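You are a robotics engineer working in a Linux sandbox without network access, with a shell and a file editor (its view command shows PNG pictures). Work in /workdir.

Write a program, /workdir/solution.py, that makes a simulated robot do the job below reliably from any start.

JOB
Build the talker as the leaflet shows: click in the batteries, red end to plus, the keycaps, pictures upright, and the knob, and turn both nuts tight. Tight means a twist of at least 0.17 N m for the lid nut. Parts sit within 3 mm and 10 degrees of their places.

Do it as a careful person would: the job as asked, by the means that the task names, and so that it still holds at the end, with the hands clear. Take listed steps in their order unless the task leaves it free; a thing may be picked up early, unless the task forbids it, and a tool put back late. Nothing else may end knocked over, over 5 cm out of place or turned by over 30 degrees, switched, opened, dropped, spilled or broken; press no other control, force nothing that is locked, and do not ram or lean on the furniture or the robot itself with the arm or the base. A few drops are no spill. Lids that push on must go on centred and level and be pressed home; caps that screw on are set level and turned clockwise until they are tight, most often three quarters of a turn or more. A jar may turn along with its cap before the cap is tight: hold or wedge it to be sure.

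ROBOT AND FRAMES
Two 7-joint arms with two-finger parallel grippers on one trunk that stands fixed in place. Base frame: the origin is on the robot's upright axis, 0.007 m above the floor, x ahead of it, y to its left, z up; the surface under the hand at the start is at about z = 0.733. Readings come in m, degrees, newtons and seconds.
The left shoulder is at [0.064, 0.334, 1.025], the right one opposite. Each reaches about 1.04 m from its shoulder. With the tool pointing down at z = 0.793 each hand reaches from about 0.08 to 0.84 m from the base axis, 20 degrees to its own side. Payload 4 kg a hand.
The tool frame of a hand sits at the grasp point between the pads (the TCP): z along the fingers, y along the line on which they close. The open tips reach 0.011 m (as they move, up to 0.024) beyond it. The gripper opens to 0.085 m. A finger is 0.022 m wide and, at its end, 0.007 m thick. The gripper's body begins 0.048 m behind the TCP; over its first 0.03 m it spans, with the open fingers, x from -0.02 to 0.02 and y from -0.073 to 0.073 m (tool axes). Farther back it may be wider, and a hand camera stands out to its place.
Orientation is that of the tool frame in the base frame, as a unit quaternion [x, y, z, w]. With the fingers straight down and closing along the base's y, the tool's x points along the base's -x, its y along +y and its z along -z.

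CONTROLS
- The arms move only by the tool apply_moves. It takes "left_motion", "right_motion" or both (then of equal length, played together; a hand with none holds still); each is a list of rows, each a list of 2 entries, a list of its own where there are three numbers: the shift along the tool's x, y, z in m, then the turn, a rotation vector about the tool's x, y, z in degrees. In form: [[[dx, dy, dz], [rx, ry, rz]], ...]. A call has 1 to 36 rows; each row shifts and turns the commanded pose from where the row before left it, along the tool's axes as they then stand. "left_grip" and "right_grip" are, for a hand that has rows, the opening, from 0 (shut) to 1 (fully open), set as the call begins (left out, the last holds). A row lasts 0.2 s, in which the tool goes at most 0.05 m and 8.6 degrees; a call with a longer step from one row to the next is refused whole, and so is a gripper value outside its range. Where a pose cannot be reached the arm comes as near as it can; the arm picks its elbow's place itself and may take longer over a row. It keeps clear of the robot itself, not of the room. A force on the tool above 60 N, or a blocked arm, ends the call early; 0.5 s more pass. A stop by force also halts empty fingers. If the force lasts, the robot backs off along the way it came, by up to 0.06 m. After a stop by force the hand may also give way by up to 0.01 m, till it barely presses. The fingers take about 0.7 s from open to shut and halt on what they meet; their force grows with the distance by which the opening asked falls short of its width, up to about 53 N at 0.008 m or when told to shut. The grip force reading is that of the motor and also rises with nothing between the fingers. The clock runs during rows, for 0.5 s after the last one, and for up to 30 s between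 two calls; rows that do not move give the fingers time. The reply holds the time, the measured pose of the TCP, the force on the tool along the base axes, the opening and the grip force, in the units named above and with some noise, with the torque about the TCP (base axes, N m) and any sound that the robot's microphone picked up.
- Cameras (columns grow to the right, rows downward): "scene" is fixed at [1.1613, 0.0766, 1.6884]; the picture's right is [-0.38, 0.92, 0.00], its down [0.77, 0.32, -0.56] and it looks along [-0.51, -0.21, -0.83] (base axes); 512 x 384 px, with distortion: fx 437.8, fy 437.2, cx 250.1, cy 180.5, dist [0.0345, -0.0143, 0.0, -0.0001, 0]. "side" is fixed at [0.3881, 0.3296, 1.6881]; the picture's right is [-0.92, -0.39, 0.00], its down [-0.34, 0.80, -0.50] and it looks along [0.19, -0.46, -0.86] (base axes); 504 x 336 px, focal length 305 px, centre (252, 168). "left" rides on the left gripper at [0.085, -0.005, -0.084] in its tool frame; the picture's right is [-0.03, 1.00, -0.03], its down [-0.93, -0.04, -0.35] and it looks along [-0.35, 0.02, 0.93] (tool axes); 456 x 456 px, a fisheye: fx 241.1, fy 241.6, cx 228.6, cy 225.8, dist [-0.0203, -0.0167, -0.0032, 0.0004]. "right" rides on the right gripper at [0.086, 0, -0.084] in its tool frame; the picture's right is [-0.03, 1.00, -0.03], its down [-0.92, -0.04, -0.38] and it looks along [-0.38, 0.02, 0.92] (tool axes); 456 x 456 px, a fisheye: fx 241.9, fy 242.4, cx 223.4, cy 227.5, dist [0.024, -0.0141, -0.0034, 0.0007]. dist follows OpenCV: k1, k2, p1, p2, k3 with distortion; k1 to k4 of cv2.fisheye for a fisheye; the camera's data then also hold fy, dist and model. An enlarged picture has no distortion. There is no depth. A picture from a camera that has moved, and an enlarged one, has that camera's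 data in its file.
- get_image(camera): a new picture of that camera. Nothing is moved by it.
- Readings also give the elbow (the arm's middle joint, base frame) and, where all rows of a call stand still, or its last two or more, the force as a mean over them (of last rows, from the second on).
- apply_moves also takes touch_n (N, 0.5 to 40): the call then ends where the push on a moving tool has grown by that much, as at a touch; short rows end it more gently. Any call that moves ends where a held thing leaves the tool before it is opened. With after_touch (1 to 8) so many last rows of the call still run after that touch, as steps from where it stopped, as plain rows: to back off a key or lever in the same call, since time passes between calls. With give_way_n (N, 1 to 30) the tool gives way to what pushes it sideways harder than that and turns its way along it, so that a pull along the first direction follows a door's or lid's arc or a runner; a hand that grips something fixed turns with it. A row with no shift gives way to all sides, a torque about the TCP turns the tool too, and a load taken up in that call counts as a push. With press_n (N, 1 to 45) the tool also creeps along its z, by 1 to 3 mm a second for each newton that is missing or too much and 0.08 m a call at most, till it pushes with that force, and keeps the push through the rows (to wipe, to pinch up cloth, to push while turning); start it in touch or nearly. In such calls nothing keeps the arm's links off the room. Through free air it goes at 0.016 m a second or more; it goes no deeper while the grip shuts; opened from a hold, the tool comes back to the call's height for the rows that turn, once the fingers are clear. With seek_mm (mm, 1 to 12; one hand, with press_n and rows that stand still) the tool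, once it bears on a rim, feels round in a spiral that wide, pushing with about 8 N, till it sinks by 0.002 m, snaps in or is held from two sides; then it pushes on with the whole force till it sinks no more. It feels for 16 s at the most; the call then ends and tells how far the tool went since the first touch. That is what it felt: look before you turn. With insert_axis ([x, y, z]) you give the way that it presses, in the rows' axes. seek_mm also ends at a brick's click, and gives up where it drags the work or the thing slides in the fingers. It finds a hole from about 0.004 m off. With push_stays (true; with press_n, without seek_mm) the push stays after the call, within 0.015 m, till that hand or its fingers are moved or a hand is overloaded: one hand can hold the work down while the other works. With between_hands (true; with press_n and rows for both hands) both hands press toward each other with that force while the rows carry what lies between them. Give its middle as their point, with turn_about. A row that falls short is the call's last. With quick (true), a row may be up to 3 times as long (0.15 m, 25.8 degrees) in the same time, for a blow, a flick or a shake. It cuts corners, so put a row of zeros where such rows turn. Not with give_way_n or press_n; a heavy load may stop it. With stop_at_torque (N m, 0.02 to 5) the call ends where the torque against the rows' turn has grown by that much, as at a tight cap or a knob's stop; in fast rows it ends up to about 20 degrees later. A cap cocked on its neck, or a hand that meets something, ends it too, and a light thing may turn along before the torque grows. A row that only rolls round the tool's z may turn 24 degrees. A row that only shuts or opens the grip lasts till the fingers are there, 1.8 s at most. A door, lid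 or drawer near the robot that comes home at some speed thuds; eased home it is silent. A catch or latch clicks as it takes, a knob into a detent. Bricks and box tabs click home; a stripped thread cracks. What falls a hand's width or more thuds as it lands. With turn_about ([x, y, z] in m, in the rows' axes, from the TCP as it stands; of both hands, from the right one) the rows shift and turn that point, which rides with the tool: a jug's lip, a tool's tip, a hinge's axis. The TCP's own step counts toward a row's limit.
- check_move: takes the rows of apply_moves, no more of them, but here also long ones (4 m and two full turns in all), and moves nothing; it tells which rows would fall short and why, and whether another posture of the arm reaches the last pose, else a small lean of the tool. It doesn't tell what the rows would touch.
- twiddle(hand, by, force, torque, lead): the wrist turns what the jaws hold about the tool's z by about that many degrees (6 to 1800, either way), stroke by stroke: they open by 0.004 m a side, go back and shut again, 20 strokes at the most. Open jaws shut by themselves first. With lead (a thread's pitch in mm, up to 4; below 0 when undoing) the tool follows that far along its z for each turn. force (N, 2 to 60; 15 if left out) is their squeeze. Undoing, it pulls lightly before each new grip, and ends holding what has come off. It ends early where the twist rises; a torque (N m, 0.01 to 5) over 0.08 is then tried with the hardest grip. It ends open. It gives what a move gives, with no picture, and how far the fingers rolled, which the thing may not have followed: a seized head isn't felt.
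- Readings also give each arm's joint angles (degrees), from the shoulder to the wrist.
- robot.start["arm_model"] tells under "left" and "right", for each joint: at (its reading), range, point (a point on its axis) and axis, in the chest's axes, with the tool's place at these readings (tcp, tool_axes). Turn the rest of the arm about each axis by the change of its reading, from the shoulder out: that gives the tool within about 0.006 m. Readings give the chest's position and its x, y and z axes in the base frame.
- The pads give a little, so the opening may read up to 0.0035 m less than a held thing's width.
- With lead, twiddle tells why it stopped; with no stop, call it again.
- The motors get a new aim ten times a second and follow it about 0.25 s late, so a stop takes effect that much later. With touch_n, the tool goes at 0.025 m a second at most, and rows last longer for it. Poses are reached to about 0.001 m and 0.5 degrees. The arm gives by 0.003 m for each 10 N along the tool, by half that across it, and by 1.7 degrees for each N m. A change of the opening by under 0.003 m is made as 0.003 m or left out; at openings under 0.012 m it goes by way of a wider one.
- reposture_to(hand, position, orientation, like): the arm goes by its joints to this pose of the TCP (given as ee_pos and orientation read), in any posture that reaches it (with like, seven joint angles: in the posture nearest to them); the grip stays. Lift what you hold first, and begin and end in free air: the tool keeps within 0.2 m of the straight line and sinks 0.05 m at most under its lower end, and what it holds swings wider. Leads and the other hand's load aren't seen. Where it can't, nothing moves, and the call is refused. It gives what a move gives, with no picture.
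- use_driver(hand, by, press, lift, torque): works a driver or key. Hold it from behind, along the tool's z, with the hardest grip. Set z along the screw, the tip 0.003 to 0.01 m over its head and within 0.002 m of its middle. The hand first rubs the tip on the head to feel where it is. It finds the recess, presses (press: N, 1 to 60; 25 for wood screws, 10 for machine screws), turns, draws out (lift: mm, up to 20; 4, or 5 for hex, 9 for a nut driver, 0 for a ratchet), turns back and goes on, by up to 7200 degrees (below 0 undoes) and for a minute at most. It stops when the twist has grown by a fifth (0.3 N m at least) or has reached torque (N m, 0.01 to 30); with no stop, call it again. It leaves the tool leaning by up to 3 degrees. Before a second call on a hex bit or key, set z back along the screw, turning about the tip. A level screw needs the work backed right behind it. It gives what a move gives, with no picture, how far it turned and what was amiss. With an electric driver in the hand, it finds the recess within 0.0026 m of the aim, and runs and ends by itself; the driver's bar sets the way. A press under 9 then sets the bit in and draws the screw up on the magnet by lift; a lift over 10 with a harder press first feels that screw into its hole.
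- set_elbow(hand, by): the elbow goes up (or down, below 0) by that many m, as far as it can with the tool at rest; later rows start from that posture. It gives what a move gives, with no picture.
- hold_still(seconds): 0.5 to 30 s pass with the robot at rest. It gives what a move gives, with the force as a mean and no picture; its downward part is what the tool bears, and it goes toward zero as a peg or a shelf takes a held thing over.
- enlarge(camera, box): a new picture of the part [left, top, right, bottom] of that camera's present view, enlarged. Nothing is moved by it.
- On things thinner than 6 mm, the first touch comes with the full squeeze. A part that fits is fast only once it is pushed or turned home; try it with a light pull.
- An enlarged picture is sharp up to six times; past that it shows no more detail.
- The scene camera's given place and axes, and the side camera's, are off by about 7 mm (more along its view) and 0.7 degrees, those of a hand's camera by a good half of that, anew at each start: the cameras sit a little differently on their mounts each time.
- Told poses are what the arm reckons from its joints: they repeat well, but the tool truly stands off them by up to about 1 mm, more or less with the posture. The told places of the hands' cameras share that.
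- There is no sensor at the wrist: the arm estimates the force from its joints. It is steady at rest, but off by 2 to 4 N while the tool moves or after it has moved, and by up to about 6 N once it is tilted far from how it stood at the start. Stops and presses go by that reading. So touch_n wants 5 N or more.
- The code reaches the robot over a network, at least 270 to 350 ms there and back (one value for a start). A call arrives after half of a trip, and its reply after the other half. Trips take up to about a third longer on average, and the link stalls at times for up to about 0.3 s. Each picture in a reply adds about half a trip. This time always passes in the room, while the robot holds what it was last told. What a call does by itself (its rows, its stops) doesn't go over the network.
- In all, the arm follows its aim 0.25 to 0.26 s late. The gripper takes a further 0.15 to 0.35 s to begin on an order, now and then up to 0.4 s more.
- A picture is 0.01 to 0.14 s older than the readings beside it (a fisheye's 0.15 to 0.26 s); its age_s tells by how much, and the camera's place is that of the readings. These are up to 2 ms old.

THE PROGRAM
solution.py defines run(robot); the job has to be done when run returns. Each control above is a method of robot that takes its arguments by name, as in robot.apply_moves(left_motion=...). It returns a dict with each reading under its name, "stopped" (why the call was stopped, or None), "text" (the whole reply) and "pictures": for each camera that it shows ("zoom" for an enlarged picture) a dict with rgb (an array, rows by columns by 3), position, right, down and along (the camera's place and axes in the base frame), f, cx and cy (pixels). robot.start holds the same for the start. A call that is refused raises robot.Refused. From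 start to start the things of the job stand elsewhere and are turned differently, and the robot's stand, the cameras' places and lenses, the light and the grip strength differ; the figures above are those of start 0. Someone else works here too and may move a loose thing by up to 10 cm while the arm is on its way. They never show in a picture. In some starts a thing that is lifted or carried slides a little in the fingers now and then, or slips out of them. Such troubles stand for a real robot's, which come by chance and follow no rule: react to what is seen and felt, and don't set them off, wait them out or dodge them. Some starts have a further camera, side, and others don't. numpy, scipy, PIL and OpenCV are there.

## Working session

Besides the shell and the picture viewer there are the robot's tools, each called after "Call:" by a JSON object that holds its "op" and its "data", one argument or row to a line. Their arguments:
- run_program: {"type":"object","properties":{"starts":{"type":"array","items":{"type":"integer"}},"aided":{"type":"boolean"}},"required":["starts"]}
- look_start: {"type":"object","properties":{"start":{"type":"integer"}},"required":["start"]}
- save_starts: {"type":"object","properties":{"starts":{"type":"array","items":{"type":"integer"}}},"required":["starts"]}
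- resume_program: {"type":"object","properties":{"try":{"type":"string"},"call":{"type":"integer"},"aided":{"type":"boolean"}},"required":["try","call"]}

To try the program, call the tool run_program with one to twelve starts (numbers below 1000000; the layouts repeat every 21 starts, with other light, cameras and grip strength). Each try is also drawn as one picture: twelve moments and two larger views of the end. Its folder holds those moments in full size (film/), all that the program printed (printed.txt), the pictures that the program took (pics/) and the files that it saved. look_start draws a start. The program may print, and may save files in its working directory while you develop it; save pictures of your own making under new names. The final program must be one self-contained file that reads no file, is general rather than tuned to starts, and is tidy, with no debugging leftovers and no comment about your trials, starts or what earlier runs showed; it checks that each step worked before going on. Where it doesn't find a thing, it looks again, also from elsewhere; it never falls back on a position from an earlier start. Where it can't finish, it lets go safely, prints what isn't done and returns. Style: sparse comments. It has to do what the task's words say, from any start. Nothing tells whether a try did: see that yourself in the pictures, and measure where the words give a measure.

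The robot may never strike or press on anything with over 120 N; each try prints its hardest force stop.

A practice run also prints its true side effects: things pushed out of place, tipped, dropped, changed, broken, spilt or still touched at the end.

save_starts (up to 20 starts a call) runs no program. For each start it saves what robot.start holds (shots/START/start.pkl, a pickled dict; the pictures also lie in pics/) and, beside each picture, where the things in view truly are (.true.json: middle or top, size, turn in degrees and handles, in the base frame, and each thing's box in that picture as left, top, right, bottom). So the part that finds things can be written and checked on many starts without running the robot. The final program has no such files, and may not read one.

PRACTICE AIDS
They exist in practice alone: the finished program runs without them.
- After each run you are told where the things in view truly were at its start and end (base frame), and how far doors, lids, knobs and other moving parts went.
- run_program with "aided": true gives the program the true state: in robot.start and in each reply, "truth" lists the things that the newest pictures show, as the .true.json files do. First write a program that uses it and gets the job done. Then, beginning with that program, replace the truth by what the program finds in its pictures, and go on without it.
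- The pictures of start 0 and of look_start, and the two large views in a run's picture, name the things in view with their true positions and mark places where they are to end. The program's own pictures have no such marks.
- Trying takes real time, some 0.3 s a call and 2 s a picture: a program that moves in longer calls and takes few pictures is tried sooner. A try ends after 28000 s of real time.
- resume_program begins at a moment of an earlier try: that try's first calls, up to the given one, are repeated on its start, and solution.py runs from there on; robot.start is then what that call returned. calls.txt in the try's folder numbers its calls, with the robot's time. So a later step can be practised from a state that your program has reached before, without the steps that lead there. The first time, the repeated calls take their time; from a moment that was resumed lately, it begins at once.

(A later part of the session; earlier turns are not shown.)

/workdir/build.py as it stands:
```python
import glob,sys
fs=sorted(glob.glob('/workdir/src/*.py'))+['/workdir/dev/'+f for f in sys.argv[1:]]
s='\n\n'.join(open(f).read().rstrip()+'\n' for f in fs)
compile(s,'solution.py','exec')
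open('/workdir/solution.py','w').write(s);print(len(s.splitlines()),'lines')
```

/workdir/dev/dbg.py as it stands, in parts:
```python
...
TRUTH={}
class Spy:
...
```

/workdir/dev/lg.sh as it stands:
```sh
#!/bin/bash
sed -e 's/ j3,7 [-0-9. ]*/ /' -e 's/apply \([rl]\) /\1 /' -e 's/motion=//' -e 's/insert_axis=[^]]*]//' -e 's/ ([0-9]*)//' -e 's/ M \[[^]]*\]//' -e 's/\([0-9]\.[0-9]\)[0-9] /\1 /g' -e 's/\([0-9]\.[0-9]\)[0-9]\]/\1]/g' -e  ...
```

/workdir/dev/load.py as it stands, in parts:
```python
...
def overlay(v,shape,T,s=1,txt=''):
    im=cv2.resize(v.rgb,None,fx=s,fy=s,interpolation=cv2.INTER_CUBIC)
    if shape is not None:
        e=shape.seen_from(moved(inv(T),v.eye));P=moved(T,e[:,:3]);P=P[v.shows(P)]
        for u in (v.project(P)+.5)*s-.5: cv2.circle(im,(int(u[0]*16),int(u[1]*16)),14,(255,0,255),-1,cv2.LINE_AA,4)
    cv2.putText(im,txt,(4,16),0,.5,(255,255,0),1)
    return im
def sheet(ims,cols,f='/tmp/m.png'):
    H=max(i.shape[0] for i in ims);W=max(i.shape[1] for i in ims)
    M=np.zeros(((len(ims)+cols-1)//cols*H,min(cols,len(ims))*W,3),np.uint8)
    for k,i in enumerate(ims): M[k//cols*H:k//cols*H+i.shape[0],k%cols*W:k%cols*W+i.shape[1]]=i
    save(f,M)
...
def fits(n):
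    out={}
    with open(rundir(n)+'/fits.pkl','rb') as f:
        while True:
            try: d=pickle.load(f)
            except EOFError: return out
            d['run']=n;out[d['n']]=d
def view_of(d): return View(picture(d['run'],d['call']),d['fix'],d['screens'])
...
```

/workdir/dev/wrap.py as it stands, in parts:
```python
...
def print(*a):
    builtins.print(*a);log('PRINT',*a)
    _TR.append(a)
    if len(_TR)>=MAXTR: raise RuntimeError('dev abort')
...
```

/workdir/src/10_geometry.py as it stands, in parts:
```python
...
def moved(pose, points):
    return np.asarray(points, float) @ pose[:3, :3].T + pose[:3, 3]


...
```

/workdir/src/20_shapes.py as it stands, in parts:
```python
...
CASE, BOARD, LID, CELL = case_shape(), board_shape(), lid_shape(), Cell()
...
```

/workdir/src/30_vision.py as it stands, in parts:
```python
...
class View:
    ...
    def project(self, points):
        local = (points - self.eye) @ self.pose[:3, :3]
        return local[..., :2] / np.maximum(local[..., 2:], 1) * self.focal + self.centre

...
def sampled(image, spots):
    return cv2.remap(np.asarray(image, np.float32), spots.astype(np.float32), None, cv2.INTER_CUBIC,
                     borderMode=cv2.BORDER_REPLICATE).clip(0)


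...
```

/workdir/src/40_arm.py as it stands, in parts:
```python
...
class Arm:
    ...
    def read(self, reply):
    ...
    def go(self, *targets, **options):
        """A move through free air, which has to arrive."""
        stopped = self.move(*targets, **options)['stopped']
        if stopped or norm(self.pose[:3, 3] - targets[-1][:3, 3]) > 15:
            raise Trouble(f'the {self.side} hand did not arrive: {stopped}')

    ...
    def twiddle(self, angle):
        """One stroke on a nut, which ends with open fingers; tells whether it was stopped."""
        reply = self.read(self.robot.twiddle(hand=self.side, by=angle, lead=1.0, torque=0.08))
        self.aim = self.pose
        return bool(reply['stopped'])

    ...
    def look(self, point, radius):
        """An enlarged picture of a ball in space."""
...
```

```bash
cd /workdir && bash dev/lg.sh 038 11 | awk '/## tighten/{f=1} f' | grep -v "^ fit" | grep -v "grip=0.376" | cut -c1-200 | sed -n '24,75p'; cat dev/nt.py
```

```text
294 803.6 twidd r by=50 lead=1.0 torque=0.0 [596.9 37.2 801.2 y-94.7 t0.3] F [0.3 -1.2 1.1] w 35.2 0.1 {'fingers rolled': 50.0 'strokes': 1} 
297 814.1 twidd r by=50 lead=1.0 torque=0.0 [597.2 37.8 802.5 y-94.7 t0.4] F [0.7 -0.1 -0.2] w 35.2 0.0 {'fingers rolled': 50.0 'strokes': 1} 
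300 824.6 twidd r by=50 lead=1.0 torque=0.0 [597.5 37.7 801.7 y-94.9 t0.2] F [0.1 0.0 0.4] w 35.2 0.0 {'fingers rolled': 50.0 'strokes': 1} 
303 835.2 twidd r by=50 lead=1.0 torque=0.0 [597.4 37.0 801.6 y-94.7 t0.4] F [0.2 -1.1 0.5] w 35.2 0.1 {'fingers rolled': 50.0 'strokes': 1} 
306 845.6 twidd r by=50 lead=1.0 torque=0.0 [597.5 37.7 801.5 y-94.6 t0.1] F [0.1 -0.1 0.4] w 35.2 0.1 {'fingers rolled': 50.0 'strokes': 1} 
309 856.0 twidd r by=50 lead=1.0 torque=0.0 [596.9 37.1 802.6 y-95.1 t0.2] F [0.1 -1.2 0.8] w 34.8 0.0 {'fingers rolled': 50.0 'strokes': 1} 
312 873.1 twidd r by=50 lead=1.0 torque=0.0 [597.7 36.9 801.7 y-49.9 t0.6] F [0.2 -0.7 0.9] w 35.2 0.0 {'stopped': 'the twist at the wrist rose to the torque asked for' 'fingers rolled': 31.0 'strokes
315 878.0 r 1 grip=0.0 [597.0 37.3 802.4 y-44.9 t0.2] F [0.1 -1.6 2.1] w 24.0 83.5 
316 882.6 r press_n=15 stop_at_torque=0.4 17 [597.9 38.6 802.4 y-65.7 t0.7] F [-1.0 -2.2 0.0] w 24.0 83.8 {'stopped': 'stopped in row 12 (right hand): the torque grew by the amount asked; the commande
318 885.6 r 3 [598.6 38.9 846.7 y-65.5 t0.7] F [-0.6 -1.4 1.0] w 32.0 0.0 
## straddle right nut spin0 tilt0 w24 call 318
321 892.0 r touch_n=8 2 [596.5 39.0 801.4 y-45.0 t0.4] F [0.2 -1.3 2.1] w 32.0 0.1 
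322 899.1 twidd r by=50 lead=1.0 torque=0.0 [596.0 38.8 801.7 y-95.1 t0.1] F [-1.0 -1.0 0.7] w 34.8 0.1 {'fingers rolled': 50.0 'strokes': 1} 
325 914.5 twidd r by=50 lead=1.0 torque=0.0 [597.5 38.6 802.8 y-44.9 t0.6] F [0.3 -0.7 0.2] w 34.8 0.1 {'stopped': 'the twist at the wrist rose to the torque asked for' 'strokes': 2} 
328 919.4 r 1 grip=0.0 [595.8 38.2 801.8 y-44.7 t0.1] F [0.1 -1.4 0.8] w 24.0 83.5 
329 921.6 r press_n=15 stop_at_torque=0.4 17 [597.2 40.0 802.0 y-48.2 t0.1] F [-2.4 -3.7 2.6] w 24.0 83.3 {'stopped': 'stopped in row 6 (right hand): the torque grew by the amount asked; the commanded
331 924.9 r 3 [597.5 39.3 846.9 y-48.2 t0.1] F [-0.2 0.3 1.2] w 32.0 0.1 
## straddle right nut spin0 tilt0 w24 call 331
PRINT Trying again: the case is not where it was expected
## clear_hands call 333
334 929.8 r 1 grip=0.435 [596.5 39.9 838.5 y-45.0 t0.2] F [-0.9 -0.6 1.8] w 36.9 0.0 
335 931.4 r 3 [596.6 39.2 882.8 y-45.0 t0.2] F [-0.1 -0.4 1.3] w 36.9 0.1 
## examine nut call 335
336 935.7 r 14 grip=1.0 [618.2 38.2 923.3 y40.1 t9.8] F [0.7 -0.1 2.2] w 84.8 0.1 
 rum88 NUT q=0.7 [595.1 27.8 770.5 y-142.5 t36.7] guess [596. 38.] truth [598. 40. 781.] 172.0 0 4s
338 942.5 r 6 grip=1.0 [568.1 -3.6 915.9 y39.9 t33.7] F [0.7 -0.7 1.1] w 84.8 0.1 
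 rum89 NUT q=0.3 [605.9 20.8 770.4 y-151.2 t47.2] guess [596. 38.] truth [598. 40. 781.] 172.0 0 3s
340 950.3 r 12 grip=1.0 [632.4 10.2 917.5 y-20.0 t0.2] F [0.0 -0.3 1.0] w 84.8 0.0 
 rum90 NUT q=0.6 [599.0 35.0 767.8 y-122.3 t3.0] guess [596. 38.] truth [598. 40. 781.] 172.0 0 4s
## survey call 341
342 959.3 r 16 grip=0.0 [510.3 -300.7 1170.1 y-0.2 t22.2] F [-0.1 0.1 1.7] w 0.0 66.7 
scan 3
356 972.5 r 11 [339.2 -270.3 959.9 y0.3 t0.2] F [-0.2 -1.6 1.9] w 0.0 67.4 
357 976.0 l 12 grip=0.0 [508.6 208.9 1170.2 y-0.1 t22.2] F [1.8 1.0 -1.1] w 0.0 67.2 
scan 4
 hunt other q=0.7 [563.9 -52.9 742.8 y-121.7 t0.0]
 hunt other q=0.8 [563.6 -53.4 743.2 y-121.6 t0.0]
#### advance nut call 370
## straddle right nut spin180 tilt0 w24 call 370
371 1019.0 l 11 [339.0 269.7 959.7 y-0.1 t0.1] F [1.1 -1.2 -0.9] w 0.0 66.9 
374 1026.9 r touch_n=8 2 [602.9 32.8 801.2 y83.1 t0.2] F [0.6 -0.8 2.2] w 32.0 0.0 
## tighten right nut spin180 tilt0 w24 call 374
375 1038.9 twidd r by=50 lead=1.0 torque=0.0 [603.1 33.3 801.9 y83.5 t0.2] F [-0.7 -1.5 1.4] w 35.2 0.0 {'stopped': 'the twist at the wrist rose to the torque asked for' 'strokes': 2} 
378 1043.5 r 1 grip=0.0 [603.1 33.3 802.0 y81.2 t0.2] F [-0.3 -1.8 1.4] w 24.0 84.0 
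379 1045.6 r press_n=15 stop_at_torque=0.4 17 [603.2 33.9 802.1 y79.7 t0.1] F [-2.3 -2.0 1.9] w 24.0 83.5 {'stopped': 'stopped in row 6 (right hand): the torque grew by the amount asked; the commanded
381 1048.7 r 3 [603.2 33.3 847.3 y80.0 t0.1] F [0.4 -1.1 0.0] w 32.0 0.0 
## straddle right nut spin180 tilt0 w24 call 381
384 1054.2 r touch_n=8 2 [603.2 33.9 801.4 y81.5 t0.1] F [-0.1 -0.6 0.5] w 32.0 0.0 
385 1066.9 twidd r by=50 lead=1.0 torque=0.0 [603.1 33.8 801.9 y75.6 t0.2] F [-0.1 -1.3 1.6] w 35.2 0.4 {'stopped': 'the twist at the wrist rose to the torque asked for' 'fingers rolled': 1.0 'strokes
388 1072.0 r 1 grip=0.0 [603.3 34.7 802.2 y73.7 t0.2] F [-1.8 -0.4 1.3] w 24.0 83.9 
389 1074.0 r press_n=15 stop_at_torque=0.4 17 [604.0 35.4 802.2 y73.0 t0.2] F [-1.9 -0.1 1.0] w 24.0 83.7 {'stopped': 'stopped in row 5 (right hand): the torque grew by the amount asked; the commanded
391 1077.2 r 3 [603.6 35.6 847.4 y73.3 t0.2] F [0.1 -1.4 1.3] w 32.4 0.0 
import re,glob,sys
for f in sorted(glob.glob(f'runs/{sys.argv[1]}_*/log.txt')):
    o='';tot=0;yaw=0
    for l in open(f):
        m=re.search(r'yaw ([-\d.]+)',l)
        if l.startswith('## tighten'): o+=' || ';tot=0
        if 'twidd' in l:
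            r=re.search(r"rolled': ([-\d.]+)",l);r=float(r[1]) if r else 0;tot+=r
            if 'stopped' in l: o+=f' stop@{tot:.0f}'
        if 'stop_at_torque' in l:
            o+=f" P{float(re.search(r'press_n=([\d.]+)',l)[1]):.0f}:{(yaw-float(m[1]))%360:.0f}{'S' if 'stopped' in l else ''}/{re.search(r'M \[.*?, .*?, (.*?)\]',l)[1]}@{tot:.0f}"
        if m and re.match(r'\d+ ',l): yaw=float(m[1])
    print(f[9:-8],o)
```

```bash
cd /workdir && grep -n "twidd" runs/038_start11/log.txt | tail -22 | cut -c1-700 | tail -6; python3 dev/nt.py 038 | cut -c1-250
```

```text
544:476 1357.4 (2546) twidd r by=50 lead=1.0 torque=0.08 [479.60 -106.30 801.50 yaw 23.77 tilt 0.11] F [-0.3, -1.6, 1.1] M [0.1, 0.07, 0.12] w 35.2 0.0 j3,7 -3.9 -7.6 0.306 -0.219 {'fingers rolled': 50.0, 'strokes': 1} 
547:479 1367.7 (2560) twidd r by=50 lead=1.0 torque=0.08 [479.80 -106.50 802.20 yaw 23.54 tilt 0.00] F [-0.2, -1.0, 1.3] M [0.07, -0.01, 0.09] w 35.2 0.0 j3,7 -4.0 -7.8 0.306 -0.22 {'fingers rolled': 50.0, 'strokes': 1} 
550:482 1377.9 (2573) twidd r by=50 lead=1.0 torque=0.08 [479.70 -106.50 801.60 yaw 23.43 tilt 0.16] F [-0.6, -2.3, 0.2] M [0.32, 0.06, 0.09] w 34.8 0.3 j3,7 -4.1 -7.8 0.307 -0.22 {'fingers rolled': 50.0, 'strokes': 1} 
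553:485 1388.2 (2587) twidd r by=50 lead=1.0 torque=0.08 [479.90 -106.20 801.60 yaw 23.90 tilt 0.11] F [-0.5, -0.7, -0.9] M [0.05, -0.21, 0.11] w 35.2 0.1 j3,7 -4.1 -7.8 0.306 -0.219 {'fingers rolled': 50.0, 'strokes': 1} 
556:488 1404.6 (2610) twidd r by=50 lead=1.0 torque=0.08 [479.10 -106.40 801.30 yaw 46.16 tilt 0.34] F [-1.2, -2.1, 1.3] M [0.25, -0.18, 0.08] w 35.2 0.2 j3,7 -10.4 9.4 0.316 -0.236 {'stopped': 'the twist at the wrist rose to the torque asked for', 'fingers rolled': 22.0, 'strokes': 2} 
567:498 1437.6 (2657) twidd r by=50 lead=1.0 torque=0.08 [484.30 -101.40 801.90 yaw 67.82 tilt 0.23] F [-0.2, -1.7, 0.9] M [0.18, -0.01, 0.09] w 35.2 0.1 j3,7 -15.7 26.8 0.327 -0.249 {'stopped': 'the twist at the wrist rose to the torque asked for', 'strokes': 2} 
start10 
start11  ||  stop@1431 P15:21S/-0.09@1431 stop@1481 P15:3S/0.13@1481 ||  stop@0 P15:1S/-0.05@0 stop@1 P15:1S/0.22@1 ||  stop@1422 P15:34/0.59@1422 stop@1422 P15:8S/0.03@1422
start12  ||  stop@1428 P15:11S/0.07@1428 stop@1428 P15:13S/-0.51@1428 ||  stop@1421 P15:27S/-0.17@1421 stop@1421 P15:1S/-0.52@1421
start14  ||  stop@1433 P15:22S/-0.3@1433 stop@1433 P15:2S/-0.37@1433 ||  stop@1421 P15:21S/-0.4@1421 stop@1421 P15:1S/-0.3@1421
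start15  ||  stop@1421 P15:33S/-0.21@1421 stop@1421 P15:14S/0.1@1421 ||  stop@1421 P15:35/0.23@1421 stop@1421 P15:21S/-0.3@1421
start16  ||  stop@1431 P15:25S/-0.18@1431 stop@1431 P15:7S/-0.05@1431 ||  stop@1431 P15:16S/0.02@1431 stop@1431 P15:5S/-0.13@1431
start17  ||  stop@1481 P15:18S/0.05@1481 stop@1481 P15:1S/-0.25@1481 ||  stop@1437 P15:13S/-0.09@1437 stop@1437 P15:1S/0.05@1437
start18 
start19  ||  stop@1431 P15:19S/-0.21@1431 stop@1431 P15:2S/-0.25@1431 ||  stop@1422 P15:21S/0.01@1422 stop@1422 P15:4S/-0.12@1422
start6  ||  stop@1432 P12:35/0.14@1432 stop@1432 P11:35/0.3@1432 ||  stop@1422 P12:35/0.2@1422 stop@1423 P12:35/0.24@1423
start7  ||  stop@1432 P10:35/0.1@1432 stop@1432 P10:35/0.04@1432 ||  stop@1432 P10:34/0.23@1432 stop@1432 P10:34/0.08@1432
start9 
```

```bash
cd /workdir && ls runs/038_start6 | grep -v "^fit\|^state" ; cat runs/038_start6/printed.txt | tail -5; sed -n '305,318p' runs/038_start11/calls.txt | cut -c1-150; cat dev/mkresume.py dev/rs.py; cat dev/x12.py
```

```text
calls.txt
film
film.png
log.txt
pics
printed.txt
rum043_help.jpg
rum044_help.jpg
rums.pkl
scan1.pkl
scan1.png
scan2.pkl
scan2.png
scan3.pkl
scan3.png
scan4.pkl
scan4.png
solution.py
Trying again: the help keycap slipped out of the fingers
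The talker is built.
305 838.8 s apply_moves
306 845.6 s twiddle
307 846.1 s enlarge
308 849.2 s apply_moves
309 856.0 s twiddle
310 856.7 s enlarge
311 859.7 s apply_moves
312 873.1 s twiddle
313 873.6 s enlarge
314 876.2 s apply_moves
315 878.0 s apply_moves
316 882.6 s apply_moves
317 884.1 s apply_moves
318 885.6 s apply_moves
# usage: mkresume.py RUN CALL  -> dev/resume.py
import sys,glob
d=glob.glob(f'/workdir/runs/{int(sys.argv[1]):03d}_*')[0]
open('/workdir/dev/resume.py','w').write(f'''
def _cal(self):
    st=pickle.load(open('{d}/state_{int(sys.argv[2]):04d}.pkl','rb'))
    self.height,self.clutter,self.first_yaw,self.case.pose=st['height'],st['clutter'],st['first_yaw'],st['case']
    for k in('ground','airspace'):
        a=Area.__new__(Area);a.sides=st[k];setattr(self,k,a)
    for a,m in zip(self.arms,st['mounts']): a.mount_error=m
    for pose in st['fitted']: self.count_in(self.loose[0],pose)
    for p,q in zip(self.loose,st['loose']): p.pose,p.seat=q['pose'],q['seat']
    s=Builder.survey
    def once(self): Builder.survey=s
    Builder.survey=once
Builder.calibrate=_cal
''')
import re,glob,sys,numpy as np
np.set_printoptions(suppress=True,precision=1,linewidth=200)
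def P(l):
    m=re.search(r'\[([-\d.]+) ([-\d.]+) ([-\d.]+) yaw ([-\d.]+) tilt ([-\d.]+)\] F \[([^\]]*)\]',l)
    return np.array([float(m[i]) for i in (1,2,3)]),np.array(eval(m[6])),float(l.split()[1])
n=0
for f in sorted(glob.glob(f'runs/{sys.argv[1]}_*/log.txt')):
    L=[l for l in open(f) if re.match(r'\d+ ',l)]
    for i,l in enumerate(L[:-3]):
        if 'press_n=42' in l:
            j=i+1+('grip=' in L[i+1])
            p0,F,t=P(l);pb,_,tb=P(L[i-1]);p1,F1,t1=P(L[j-1]);p2,F2,t2=P(L[j]);p3,_,_=P(L[j+1])
            n+=1
            if n%4==0: print(f[5:16],l.split()[0],'F',F,'dur %.1f'%(t-tb),'F after grip',F1,'rise',p2-p1,'%.1f s'%(t2-t1),'next',p3-p1)
def run(robot):
    robot=Spy(robot)
    arm=Arm(robot,'left')
    arm.grip(0)
    hand=tool((692.3,48.2,789.6),-31.6,8)@flat(x=10,z=-tip_depth(0))
    arm.go(raised(hand,20));arm.lower(hand)
    for f in (15,20,25,30,34,38,40):
        arm.press(f)
        if arm.clicked: break
    arm.rise(60)
```

```bash
cd /workdir && bash dev/lg.sh 038 11 | awk '/^309 /{f=1} f' | head -24 | cut -c1-180;  bash dev/lg.sh 038 7 | grep -n "stopped\|press_n" | tail -8 | cut -c1-150
```

```text
309 856.0 twidd r by=50 lead=1.0 torque=0.0 [596.9 37.1 802.6 y-95.1 t0.2] F [0.1 -1.2 0.8] w 34.8 0.0 {'fingers rolled': 50.0 'strokes': 1} 
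 fit82 other q=0.7 [640.3 -46.1 742.2 y-69.7 t0.0] d [-1.0 -0.2 0.0 -0.0 0. 0.0]
311 859.7 r 6 grip=0.376 [598.0 37.1 801.6 y-44.5 t0.3] F [-0.5 -1.2 0.9] w 32.0 0.0 
312 873.1 twidd r by=50 lead=1.0 torque=0.0 [597.7 36.9 801.7 y-49.9 t0.6] F [0.2 -0.7 0.9] w 35.2 0.0 {'stopped': 'the twist at the wrist rose to the torque asked for' 'fingers ro
 fit83 other q=0.7 [639.4 -46.0 742.3 y-69.6 t0.0] d [-1.4 -0.9 0.1 0. 0. 0.2]
314 876.2 r 1 grip=0.376 [597.1 37.4 802.4 y-44.9 t0.2] F [0.4 -1.2 2.3] w 32.4 0.0 
315 878.0 r 1 grip=0.0 [597.0 37.3 802.4 y-44.9 t0.2] F [0.1 -1.6 2.1] w 24.0 83.5 
316 882.6 r press_n=15 stop_at_torque=0.4 17 [597.9 38.6 802.4 y-65.7 t0.7] F [-1.0 -2.2 0.0] w 24.0 83.8 {'stopped': 'stopped in row 12 (right hand): the torque grew by the amount
317 884.1 r 1 grip=0.376 [597.8 38.7 802.5 y-65.5 t0.7] F [-0.8 -2.0 0.5] w 32.0 0.0 
318 885.6 r 3 [598.6 38.9 846.7 y-65.5 t0.7] F [-0.6 -1.4 1.0] w 32.0 0.0 
## straddle right nut spin0 tilt0 w24 call 318
319 887.9 r 6 grip=0.376 [597.9 37.7 838.1 y-44.4 t0.1] F [0.6 0.6 1.4] w 32.0 0.1 
 fit84 other q=0.8 [639.5 -45.0 742.5 y-70.1 t0.0] d [-2.3 -0.6 0.3 -0. -0. -0.3]
321 892.0 r touch_n=8 2 [596.5 39.0 801.4 y-45.0 t0.4] F [0.2 -1.3 2.1] w 32.0 0.1 
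322 899.1 twidd r by=50 lead=1.0 torque=0.0 [596.0 38.8 801.7 y-95.1 t0.1] F [-1.0 -1.0 0.7] w 34.8 0.1 {'fingers rolled': 50.0 'strokes': 1} 
 fit85 other q=0.0 [636.3 -40.2 742.7 y-77.0 t0.0] d [-5.6 -1.3 0.4 -0. -0. -6.8]
324 902.5 r 6 grip=0.376 [597.3 39.3 802.1 y-45.1 t0.3] F [-0.2 0.6 1.3] w 31.6 0.1 
325 914.5 twidd r by=50 lead=1.0 torque=0.0 [597.5 38.6 802.8 y-44.9 t0.6] F [0.3 -0.7 0.2] w 34.8 0.1 {'stopped': 'the twist at the wrist rose to the torque asked for' 'strokes': 
 fit86 other q=0.0 [629.7 -51.7 741.9 y-66.1 t0.0] d [ 2.9 -11.4 -0.3 0. 0. 4. ]
327 917.6 r 1 grip=0.376 [595.7 38.3 801.8 y-44.7 t0.1] F [0.3 -1.1 1.1] w 32.0 0.0 
328 919.4 r 1 grip=0.0 [595.8 38.2 801.8 y-44.7 t0.1] F [0.1 -1.4 0.8] w 24.0 83.5 
329 921.6 r press_n=15 stop_at_torque=0.4 17 [597.2 40.0 802.0 y-48.2 t0.1] F [-2.4 -3.7 2.6] w 24.0 83.3 {'stopped': 'stopped in row 6 (right hand): the torque grew by the amount 
330 923.2 r 1 grip=0.376 [597.5 39.8 801.8 y-48.2 t0.1] F [0.1 -2.1 1.6] w 32.0 0.1 
331 924.9 r 3 [597.5 39.3 846.9 y-48.2 t0.1] F [-0.2 0.3 1.2] w 32.0 0.1 
478:398 1023.4 l press_n=10.305 stop_at_torque=0.4 17 [710.6 235.5 796.3 y-129.7 t0.1] F [-1.4 0.2 8.0] w 23.6 22.8 
485:404 1045.5 twidd l by=50 lead=1.0 torque=0.0 [713.1 237.3 800.6 y-96.3 t0.3] F [0.1 -0.2 0.1] w 36.0 0.0 {'stopped': 'the twist at the wrist rose 
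489:408 1056.0 l press_n=10.1 stop_at_torque=0.4 17 [713.5 235.8 796.6 y-131.2 t0.2] F [-2.9 -0.1 9.8] w 24.0 23.0 
595:508 1390.6 twidd r by=50 lead=1.0 torque=0.0 [616.3 79.0 800.8 y73.3 t0.1] F [1.5 -0.5 1.9] w 35.5 0.2 {'stopped': 'the twist at the wrist rose to
599:512 1400.6 r press_n=10.2 stop_at_torque=0.4 17 [616.9 79.4 797.0 y48.1 t0.3] F [-0.9 -3.6 9.6] w 24.0 22.7 
606:518 1422.9 twidd r by=50 lead=1.0 torque=0.0 [616.5 78.7 800.5 y81.5 t0.1] F [0.1 -0.7 0.4] w 36.0 0.1 {'stopped': 'the twist at the wrist rose to
610:522 1431.8 r press_n=10.3 stop_at_torque=0.4 17 [617.3 80.0 796.8 y48.1 t0.3] F [-1.4 -2.0 11.5] w 24.0 22.4 
638:544 1478.7 l touch_n=40 2 [680.1 53.2 814.4 y-32.7 t0.3] F [0.3 1.0 3.2] w 0.0 13.1 {STOP2 'heard': 'snap' 'stopped in row 2 (left hand)': "the fo
```

```bash
cd /workdir && cat > dev/x13.py <<'E'
def run(robot):
    robot=Spy(robot)
    arm=Arm(robot,'right')
    home=arm.pose.copy()
    def tr(tag):
        arm.look(home[:3,3],150)
        n=min(TRUTH['lid nut'] if 'lid nut' in TRUTH else sum([v for k,v in TRUTH.items() if 'nut' in k],[]),key=lambda t:norm(np.array(t['centre'][:2])*1e3-home[:2,3]))
        c=[v for k,v in TRUTH.items() if 'lid' in k and 'nut' not in k][0][0]
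        print(tag,'nut',n['yaw'],n['centre'],'lid',c['yaw'],c['centre'])
    tr('start')
    for tq,by in ((0.02,50),(0.03,50),(0.04,50),(0.04,50),(0.04,15),(0.05,15),(0.06,15)):
        r=arm.read(robot.twiddle(hand='right',by=by,lead=1.0,torque=tq));arm.aim=arm.pose
        tr(f"{tq} {by} {r['stopped']} {r.get('fingers rolled')} {r.get('strokes')}")
        arm.go(home,width=32,rest=0)
E
python3 build.py dbg.py x13.py; sed -n '300,304p' runs/038_start11/calls.txt
```

```text
1662 lines
300 824.6 s twiddle
301 825.1 s enlarge
302 828.4 s apply_moves
303 835.2 s twiddle
304 835.7 s enlarge
```

Call:
{"op": "resume_program", "data": {
  "try": "038_start11",
  "call": 302,
  "aided": true
}}

```text
start 11: the program ran to its end; ended at 919 s after 23 calls; force stops 0; side effects: none; picture: runs/039_start11/film.png
truly, at the start (base frame, m): talker case middle [0.708, -0.071, 0.763], turned -90.0 degrees; speaker middle [0.84, -0.136, 0.752], turned -94.0 degrees; switch board middle [0.76, -0.471, 0.752], turned -159.0 degrees; talker lid middle [0.867, 0.31, 0.761], turned 71.0 degrees; battery middle [0.632, -0.214, 0.749], turned -173.0 degrees; battery middle [0.696, -0.244, 0.749], turned 15.0 degrees; more keycap middle [0.707, 0.367, 0.75], turned -5.0 degrees; drink keycap middle [0.479, -0.475, 0.75], turned -23.0 degrees; eat keycap middle [0.668, 0.182, 0.75], turned -102.0 degrees; yes keycap middle [0.618, -0.376, 0.75], turned 28.0 degrees; no keycap middle [0.542, -0.112, 0.75], turned -62.0 degrees; help keycap middle [0.538, -0.344, 0.75], turned -91.0 degrees; lid nut middle [0.684, -0.386, 0.748], turned -145.0 degrees; lid nut middle [0.519, -0.406, 0.748], turned 173.0 degrees; volume knob middle [0.749, 0.159, 0.751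], turned 97.0 degrees; battery rest middle [0.546, -0.2, 0.746], turned -86.0 degrees
truly, at the end (base frame, m): talker case middle [0.641, -0.046, 0.763], turned -70.0 degrees; speaker middle [0.668, 0.048, 0.758], turned -31.0 degrees; switch board middle [0.613, -0.057, 0.763], turned -70.0 degrees; talker lid middle [0.64, -0.047, 0.774], turned -70.0 degrees; battery middle [0.686, -0.001, 0.759], turned -70.0 degrees; battery middle [0.705, -0.054, 0.759], turned -69.0 degrees; more keycap middle [0.618, 0.002, 0.774], turned -71.0 degrees; drink keycap middle [0.636, -0.048, 0.774], turned -71.0 degrees; eat keycap middle [0.654, -0.099, 0.774], turned -71.0 degrees; yes keycap middle [0.571, -0.014, 0.774], turned -70.0 degrees; no keycap middle [0.589, -0.065, 0.774], turned -70.0 degrees; help keycap middle [0.607, -0.116, 0.774], turned -70.0 degrees; lid nut middle [0.597, 0.038, 0.781], turned -171.0 degrees; lid nut middle [0.519, -0.406, 0.748], turned 173.0 degrees; volume knob middle [0.749, 0.159, 0.751], turned 97.0 degrees; battery rest middle [0.546, -0.2, 0.746], turned -86.0 degrees
start nut 19.0 [0.598, 0.039, 0.781] lid -70.0 [0.641, -0.045, 0.774]
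0.02 50 the twist at the wrist rose to the torque asked for 18.0 2 nut -2.0 [0.598, 0.039, 0.781] lid -70.0 [0.641, -0.046, 0.774]
0.03 50 None 50.0 1 nut -52.0 [0.598, 0.039, 0.781] lid -70.0 [0.641, -0.046, 0.774]
0.04 50 None 50.0 1 nut -101.0 [0.598, 0.038, 0.781] lid -70.0 [0.641, -0.046, 0.774]
0.04 50 None 50.0 1 nut -151.0 [0.598, 0.038, 0.781] lid -70.0 [0.641, -0.046, 0.774]
0.04 15 the twist at the wrist rose to the torque asked for 1.0 2 nut -162.0 [0.597, 0.038, 0.781] lid -70.0 [0.641, -0.046, 0.774]
0.05 15 the twist at the wrist rose to the torque asked for 1.0 2 nut -170.0 [0.597, 0.037, 0.781] lid -70.0 [0.641, -0.047, 0.774]
0.06 15 the twist at the wrist rose to the torque asked for 0.0 2 nut -171.0 [0.597, 0.038, 0.781] lid -70.0 [0.64, -0.047, 0.774]
```

```bash
cd /workdir && cat dev/load.py dev/t8.py dev/t9.py; bash dev/lg.sh 038 16 | grep -n -B12 -A8 "fit14 " | cut -c1-170
```

```text
import glob,os
_d=os.path.dirname(os.path.abspath(__file__))
for _f in sorted(glob.glob(_d+'/../src/*.py')): exec(compile(open(_f).read(),_f,'exec'))
import pickle,time
np.set_printoptions(suppress=True,precision=2,linewidth=200)
def save(f,im): cv2.imwrite(f,im[...,::-1])
def overlay(v,shape,T,s=1,txt=''):
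    im=cv2.resize(v.rgb,None,fx=s,fy=s,interpolation=cv2.INTER_CUBIC)
    if shape is not None:
        e=shape.seen_from(moved(inv(T),v.eye));P=moved(T,e[:,:3]);P=P[v.shows(P)]
        for u in (v.project(P)+.5)*s-.5: cv2.circle(im,(int(u[0]*16),int(u[1]*16)),14,(255,0,255),-1,cv2.LINE_AA,4)
    cv2.putText(im,txt,(4,16),0,.5,(255,255,0),1)
    return im
def sheet(ims,cols,f='/tmp/m.png'):
    H=max(i.shape[0] for i in ims);W=max(i.shape[1] for i in ims)
    M=np.zeros(((len(ims)+cols-1)//cols*H,min(cols,len(ims))*W,3),np.uint8)
    for k,i in enumerate(ims): M[k//cols*H:k//cols*H+i.shape[0],k%cols*W:k%cols*W+i.shape[1]]=i
    save(f,M)
def ps(T): return f"[{T[0,3]:.2f} {T[1,3]:.2f} {T[2,3]:.2f} yaw {yaw_of(T):.2f} tilt {tilt_of(T):.2f}]"
import json
SH={'CASE':CASE,'LID':LID,'BOARD':BOARD,'CELL':CELL,'SPEAKER':SPEAKER,'NUT':NUT,'KNOB':KNOB,**KEYCAPS}
def rundir(n):
    n=str(n).split('/');return glob.glob(f'/workdir/runs/{int(n[0]):03d}_start'+(n[1] if n[1:] else '*'))[0]
def picture(n,call,cam='zoom'):
    if n==10: call=[int(l.split()[0]) for l in open(rundir(n)+'/calls.txt') if 'enlarge' in l].index(call)
    b=sorted(glob.glob(f'{rundir(n)}/pics/*_{cam}.png'),key=lambda f:int(f.split('/')[-1].split('_')[0]))[call][:-4]
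    p=json.load(open(b+'.json'));p['rgb']=cv2.imread(b+'.png')[...,::-1].copy();return p
def fits(n):
    out={}
    with open(rundir(n)+'/fits.pkl','rb') as f:
        while True:
            try: d=pickle.load(f)
            except EOFError: return out
            d['run']=n;out[d['n']]=d
def view_of(d): return View(picture(d['run'],d['call']),d['fix'],d['screens'])
def scan_of(d,k):
    p=pickle.load(open(f'{d}/scan{k}.pkl','rb'));T=p['told']
    return View(dict(rgb=cv2.imread(f'{d}/scan{k}.png')[...,::-1].copy(),right=T[:3,0],down=T[:3,1],along=T[:3,2],position=T[:3,3]/1e3,f=p['f'],cx=p['c'][0],cy=p['c'][1]),p['fix'],p['screens'])
class Dummy:
    Refused=KeyError
    def __init__(s): s.start=pickle.load(open('/workdir/shots/0/start.pkl','rb'))
    def get_image(s,camera): return s.start
NM={'case':'talker case','lid':'talker lid','board':'switch board','nut':'lid nut','knob':'volume knob'}
def draw_map(B,txt='',k=0.4):
    im=np.full((int(780*k),int(1600*k),3),255,np.uint8)
    def put(P,c):
        u=((800-P[:,1])*k).astype(int);v=((1100-P[:,0])*k).astype(int);m=(u>=0)&(v>=0)&(u<im.shape[1])&(v<im.shape[0]);im[v[m],u[m]]=c
    put(B.clutter[B.clutter[:,2]>B.height+20],(255,150,150));put(B.clutter[B.clutter[:,2]<B.height+20],(0,0,0))
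    for p in [B.case,*B.loose]: put(p.tops,(0,0,255))
    cv2.putText(im,txt,(4,16),0,.6,(0,0,0),1);im[-1]=0;im[:,-1]=0
    return im
from load import *
import sys
F=fits(int(sys.argv[1]))
for n,d in F.items():
    if d['shape'] not in SH: continue
    v=view_of(d);sh=SH[d['shape']];g=d['guess'];t=time.time()
    q,T=v.locate(sh,g,d['reach'],d['swing'],d['slack'])
    s=f"{n} {d['shape']} old {d['q']:.2f} new {q:.2f}"
    if d['slack']==LOOSE:
        q,T=v.gauge(sh,T,8);print(s,f'g {q:.2f}',six_of(inv(g)@T),f'{time.time()-t:.1f}s')
    else: print(s,end=' | ')
from load import *
import p1
F=fits('31/6');ims=[]
for n,name in ():
    v=view_of(F[n]);sh=SH[name];g=levelled(F[n]['T'],737.3+sh.rest)@flat(-20 if name!='NUT' else 150,20)
    t=time.time();q,T=v.rummage(sh,g,np.zeros((0,3)));print(name,round(q,2),ps(T),round(time.time()-t,1));ims.append(overlay(v,sh,T,.7))

B=p1.setup(0)
for pt in ((680,-190,760),(850,-560,760),(430,-100,760),(620,300,760),(900,0,760)):
    t=time.time();print(pt,[(a.side[0],a.pose[:3,3].round(),round(180-tilt_of(a.pose))) for a in B.tour(np.array(pt,float),260)],round(time.time()-t,1))
83-70 183.4 r 15 [733.9 -153.8 806.9 y95.0 t7.9] F [1.3 0.5 -1.0] w 13.6 53.3 
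84- fit12 CELL q=0.7 [733.6 -152.0 785.4 y-84.9 t0.1] d [ 0.2 0.2 -0.1 0.0 0.2 -0.1]
85- gauge q=0.7 [733.5 -152.0 785.4 y-85.0 t0.0] d [ 0.2 0.1 -0.1 0.0 0.1 -0.2]
86- fit13 CASE q=0.8 [678.0 -183.9 732.5 y-84.9 t0.0] d [ 0. 0.0 -0.1 0. 0. 0.0]
87-73 188.1 r touch_n=8 2 [733.7 -153.7 774.9 y95.0 t7.9] F [0.0 0.2 -0.3] w 13.6 54.0 {STOP2} 
88-## click_in right battery call 73
89-74 190.7 r touch_n=38 2 [733.7 -153.8 769.1 y95.2 t8.8] F [0.6 -0.5 -1.3] w 13.6 53.8 {STOP2 'heard': 'snap' 'stopped in row 2 (right hand)': "the force on the tool ch
90-75 192.2 r 1 grip=0.219 [733.5 -153.9 770.1 y95.1 t8.8] F [1.0 -1.1 -1.3] w 18.4 0.0 
91-76 193.6 r 3 [733.5 -154.2 815.2 y95.1 t8.8] F [1.4 0.5 -1.9] w 18.4 0.0 
92-#### advance battery call 76
93-## take right battery spin180 tilt0 w14.1 call 76
94-77 197.8 r 16 grip=0.307 [514.5 -221.1 805.8 y-11.5 t0.2] F [-0.1 0.3 -0.6] w 26.4 0.0 
95: fit14 CELL q=0.5 [514.8 -222.1 739.6 y168.6 t0.0] d [-0.6 0.4 -0.2 -0. 0. 0.3]
96-79 200.9 r touch_n=8 2 [514.4 -222.3 760.3 y-11.4 t0.3] F [-0.4 0.4 0.4] w 26.4 0.0 
97-80 202.6 r 1 grip=0.0 [514.5 -222.3 760.6 y-11.4 t0.3] F [-0.4 0.3 0.8] w 14.1 53.3 
98-81 203.6 r 1 [514.2 -222.5 781.2 y-11.4 t0.2] F [-0.1 1.2 -1.8] w 14.1 53.7 
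99-## seat right spin180 tilt0 w14.1 call 81
100-82 207.7 r 16 [738.4 -208.0 805.9 y95.1 t0.3] F [1.0 0.1 -0.9] w 14.1 53.7 
101- fit15 CELL q=0.0 [737.7 -207.3 785.0 y-86.0 t3.0] d [-0.2 -0.2 -0.0 0.0 2.4 -1.2]
102- gauge q=0.0 [738.0 -206.9 785.5 y-85.1 t3.7] d [-0.5 0.0 0.3 0.0 3.2 -0.4]
103-PRINT Trying again: the battery is not where it was expected
```

```bash
cd /workdir && for s in 10 18; do bash dev/lg.sh 038 $s | grep -A22 "## set_down" | head -60| cut -c1-150; echo; done
```

```text
## set_down right spin180 tilt0 w14.1 call 79
80 198.5 r 18 [679.9 -79.7 798.9 y102.9 t0.0] F [2.6 -0.6 2.2] w 13.9 29.6 
 fit15 CELL q=0.7 [679.5 -80.1 778.7 y-77.2 t0.4] d [ 0.3 0.0 -0.1 0.0 -0.6 -0.3]
 gauge q=0.7 [679.5 -80.1 778.7 y-77.2 t0.4] d [ 0.4 0.0 -0.1 0.0 -0.6 -0.3]
82 203.3 r touch_n=8 2 [680.4 -79.6 774.4 y102.9 t0.1] F [-1.0 0.3 2.6] w 13.9 29.3 
83 204.8 r 1 grip=0.305 [680.5 -79.5 773.3 y102.9 t0.1] F [-0.7 0.0 0.7] w 25.5 0.1 
84 206.4 r 3 [680.8 -79.8 819.3 y102.9 t0.1] F [-0.7 0.5 -0.6] w 25.5 0.1 
#### advance battery call 84
## take left battery spin0 tilt15 w14.1 call 84
85 210.4 r 15 [339.7 -270.0 959.3 y0.0 t0.3] F [2.5 0.4 2.3] w 25.5 0.1 
86 215.1 l 18 grip=0.307 [678.4 -77.7 820.7 y-77.2 t14.7] F [-0.8 -0.1 -0.4] w 26.1 0.0 
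 fit16 CELL q=0.0 [686.6 -68.6 754.4 y-76.2 t0.0] d [-9.5 9.0 0. 0. 0. 0.8]
PRINT Trying again: the battery is not where it was expected
## clear_hands call 87
88 217.4 l 1 grip=0.366 [678.5 -77.4 820.8 y-77.2 t14.8] F [-0.5 0.0 -0.5] w 30.7 0.0 
89 219.0 l 3 [678.1 -77.5 865.7 y-77.2 t14.7] F [0.1 0.8 -1.2] w 30.7 0.0 
## examine battery call 89
90 223.6 l 17 [339.5 270.2 960.1 y0.0 t0.1] F [1.0 1.8 -0.4] w 30.7 0.0 
91 227.6 r 15 grip=1.0 [684.1 -76.2 937.0 y20.1 t9.9] F [1.5 -1.8 0.2] w 85.3 0.1 
 rum17 CELL q=0.8 [661.4 -171.4 749.5 y-77.1 t22.9] guess [680. -80.] truth [ 664. -170. 755.] -78.0 116 13s
93 244.1 r 6 grip=1.0 [623.5 -98.4 924.9 y20.0 t33.8] F [0.4 -1.8 1.1] w 85.3 0.0 
 rum18 CELL q=0.8 [662.8 -169.3 754.4 y-77.8 t8.1] guess [680. -80.] truth [ 664. -170. 755.] -78.0 116 14s
## survey call 94
--
## set_down right spin0 tilt0 w14.1 call 129
130 306.6 r 11 [700.2 -79.9 799.3 y-17.1 t0.1] F [0.0 -0.7 2.0] w 13.9 29.5 
 fit20 CELL q=0.8 [699.9 -79.3 780.1 y-18.0 t0.7] d [-0.2 0.3 0.7 -0.0 0.8 -1.2]
 gauge q=0.8 [699.9 -79.2 780.1 y-18.0 t0.7] d [-0.2 0.3 0.7 -0.0 0.8 -1.2 ]
132 312.0 r touch_n=8 2 [700.5 -81.1 773.9 y-16.3 t0.1] F [0.1 0.0 3.3] w 13.6 30.0 
133 313.6 r 1 grip=0.301 [700.6 -81.2 772.9 y-16.3 t0.1] F [-0.1 0.3 2.2] w 25.5 0.1 
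134 315.1 r 3 [700.2 -80.4 818.6 y-16.3 t0.1] F [1.0 -1.3 0.7] w 25.5 0.1 
#### advance battery call 134
## take left battery spin0 tilt15 w14.1 call 134
135 319.2 r 15 [340.2 -271.5 959.7 y0.2 t0.3] F [0.4 1.3 -0.1] w 25.5 0.0 
136 324.0 l 19 grip=0.307 [696.4 -79.2 820.5 y-17.0 t14.7] F [-0.8 -0.1 -0.7] w 26.1 0.1 
 fit21 CELL q=0.8 [700.7 -81.5 754.8 y-16.3 t0.0] d [ 1.1 -1.2 0.3 0. -0. 0.6 ]
138 327.8 l touch_n=8 2 [697.5 -80.4 775.8 y-16.4 t14.8] F [0.4 -0.9 0.7] w 26.1 0.0 
139 329.3 l 1 grip=0.0 [697.6 -80.4 776.3 y-16.4 t14.8] F [0.7 -0.7 0.6] w 13.6 29.9 
140 330.5 l 1 [697.3 -80.6 795.8 y-16.4 t14.7] F [-1.6 -0.4 -2.3] w 13.6 29.5 
## seat left spin0 tilt15 w14.1 call 140
141 333.8 l 11 [746.9 114.8 822.0 y-76.9 t15.0] F [-1.8 -0.1 -1.0] w 13.6 29.6 
 fit22 CELL q=0.6 [747.5 110.5 800.8 y-76.3 t0.1] d [ 0.8 -0.1 0.6 0.0 0.0 0.4]
 gauge q=0.6 [747.5 110.5 800.8 y-76.3 t0.1] d [ 0.8 -0.1 0.6 0.0 0.0 0.4]
 fit23 other q=0.8 [685.6 126.2 747.1 y-77.0 t0.0] d [ 0.3 0.4 -0.2 0. 0. -0.0]
144 339.1 l touch_n=8 2 [748.4 114.6 791.0 y-77.4 t15.2] F [-0.7 0.3 0.1] w 13.6 29.5 {STOP2} 
## click_in left battery call 144
145 342.1 l touch_n=38 2 [747.0 115.3 784.8 y-77.7 t16.7] F [-3.6 1.7 2.8] w 13.6 29.6 {STOP2 'heard': 'snap' 'stopped in row 2 (left hand)': "the for
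--
## set_down right spin90 tilt36 w36 call 196
197 469.0 r 15 [559.2 120.1 813.1 y-14.4 t36.1] F [1.8 -1.9 2.4] w 36.0 29.3 {'right hand out of reach approached as far as the arm can': 'row 13 (row
PRINT Trying again: the right hand did not arrive: None
## clear_hands call 197
198 470.2 r 1 grip=0.0 [559.1 120.7 812.7 y-14.3 t36.1] F [1.0 -2.7 1.4] w 36.0 29.6 
199 471.9 r 3 [559.3 120.3 837.3 y-14.3 t36.1] F [-0.5 -0.5 2.4] w 36.0 29.6 
## set_down right spin90 tilt36 w36 call 199
200 473.8 r 5 [551.8 120.5 825.7 y-15.4 t36.1] F [1.8 -0.3 0.3] w 36.0 29.1 {'right hand out of reach approached as far as the arm can': 'row 2 (row 2
PRINT Trying again: the right hand did not arrive: None
## clear_hands call 200
201 475.0 r 1 grip=0.0 [551.7 121.0 825.9 y-15.4 t36.1] F [1.6 -0.2 0.4] w 36.0 29.5 
202 476.6 r 3 [551.7 121.0 850.8 y-15.4 t36.1] F [0.5 -1.3 1.1] w 36.0 29.6 
```

```bash
cd /workdir/dev && grep -h "hunt CELL" ../runs/038_start16/log.txt; cat > t10.py <<'E'
from load import *
d=fits('38/16')[14];v=view_of(d)
T=d['T']
xs=np.arange(-30,40,4)
spots=v.project(moved(T,[[(x,y,6) for y in (-4,0,4)] for x in xs]))
for x,c in zip(xs,sampled(v.image,spots)): print(x,(c@(1,-.5,-.5)).round(),c.mean(1).round())
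sheet([overlay(v,CELL,T,1.3)],1)
E
python3 t10.py
```

```text
   hunt CELL q=0.79 [543.06 -150.45 739.76 yaw 28.25 tilt 0.00]
   hunt CELL q=0.61 [514.27 -221.54 739.52 yaw 168.34 tilt 0.00]
   hunt CELL q=0.56 [528.95 -220.83 739.51 yaw -10.94 tilt 0.00]Traceback (most recent call last):
  File "/workdir/dev/t10.py", line 1, in <module>
    from load import *
  File "/workdir/dev/load.py", line 3, in <module>
    for _f in sorted(glob.glob(_d+'/../src/*.py')): exec(compile(open(_f).read(),_f,'exec'))
                                                    ~~~~^^^^^^^^^^^^^^^^^^^^^^^^^^^^^^^^^^^^
  File "/workdir/dev/../src/10_geometry.py", line 10, in <module>
    from scipy import ndimage
  File "<frozen importlib._bootstrap>", line 1420, in _handle_fromlist
    return _importlib.import_module(f'scipy.{name}')
           ~~~~~~~~~~~~~~~~~~~~~~~~^^^^^^^^^^^^^^^^^
    return _bootstrap._gcd_import(name[level:], package, level)
           ~~~~~~~~~~~~~~~~~~~~~~^^^^^^^^^^^^^^^^^^^^^^^^^^^^^^
    from ._support_alternative_backends import *
    from scipy._lib._array_api import (
        is_cupy, is_jax, scipy_namespace_for, SCIPY_ARRAY_API
    )
    from scipy._lib.array_api_compat import (
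    ...<11 lines>...
    )
    from numpy import *  # noqa: F403  # pyright: ignore[reportWildcardImportFromLibrary]
    ^^^^^^^^^^^^^^^^^^^
  File "<frozen importlib._bootstrap>", line 1418, in _handle_fromlist
  File "<frozen importlib._bootstrap>", line 1420, in _handle_fromlist
    import numpy.testing as testing
    from ._private import extbuild
    import pathlib
    from ._local import *
    import ntpath
  File "<frozen importlib._bootstrap>", line 1360, in _find_and_load
  File "<frozen importlib._bootstrap>", line 1331, in _find_and_load_unlocked
  File "<frozen importlib._bootstrap>", line 935, in _load_unlocked
  File "<frozen importlib._bootstrap>", line 1176, in exec_module
  File "<frozen ntpath>", line 172, in <module>
  File "/workdir/dev/nt.py", line 2, in <module>
    for f in sorted(glob.glob(f'runs/{sys.argv[1]}_*/log.txt')):
                                      ~~~~~~~~^^^
IndexError: list index out of range
```

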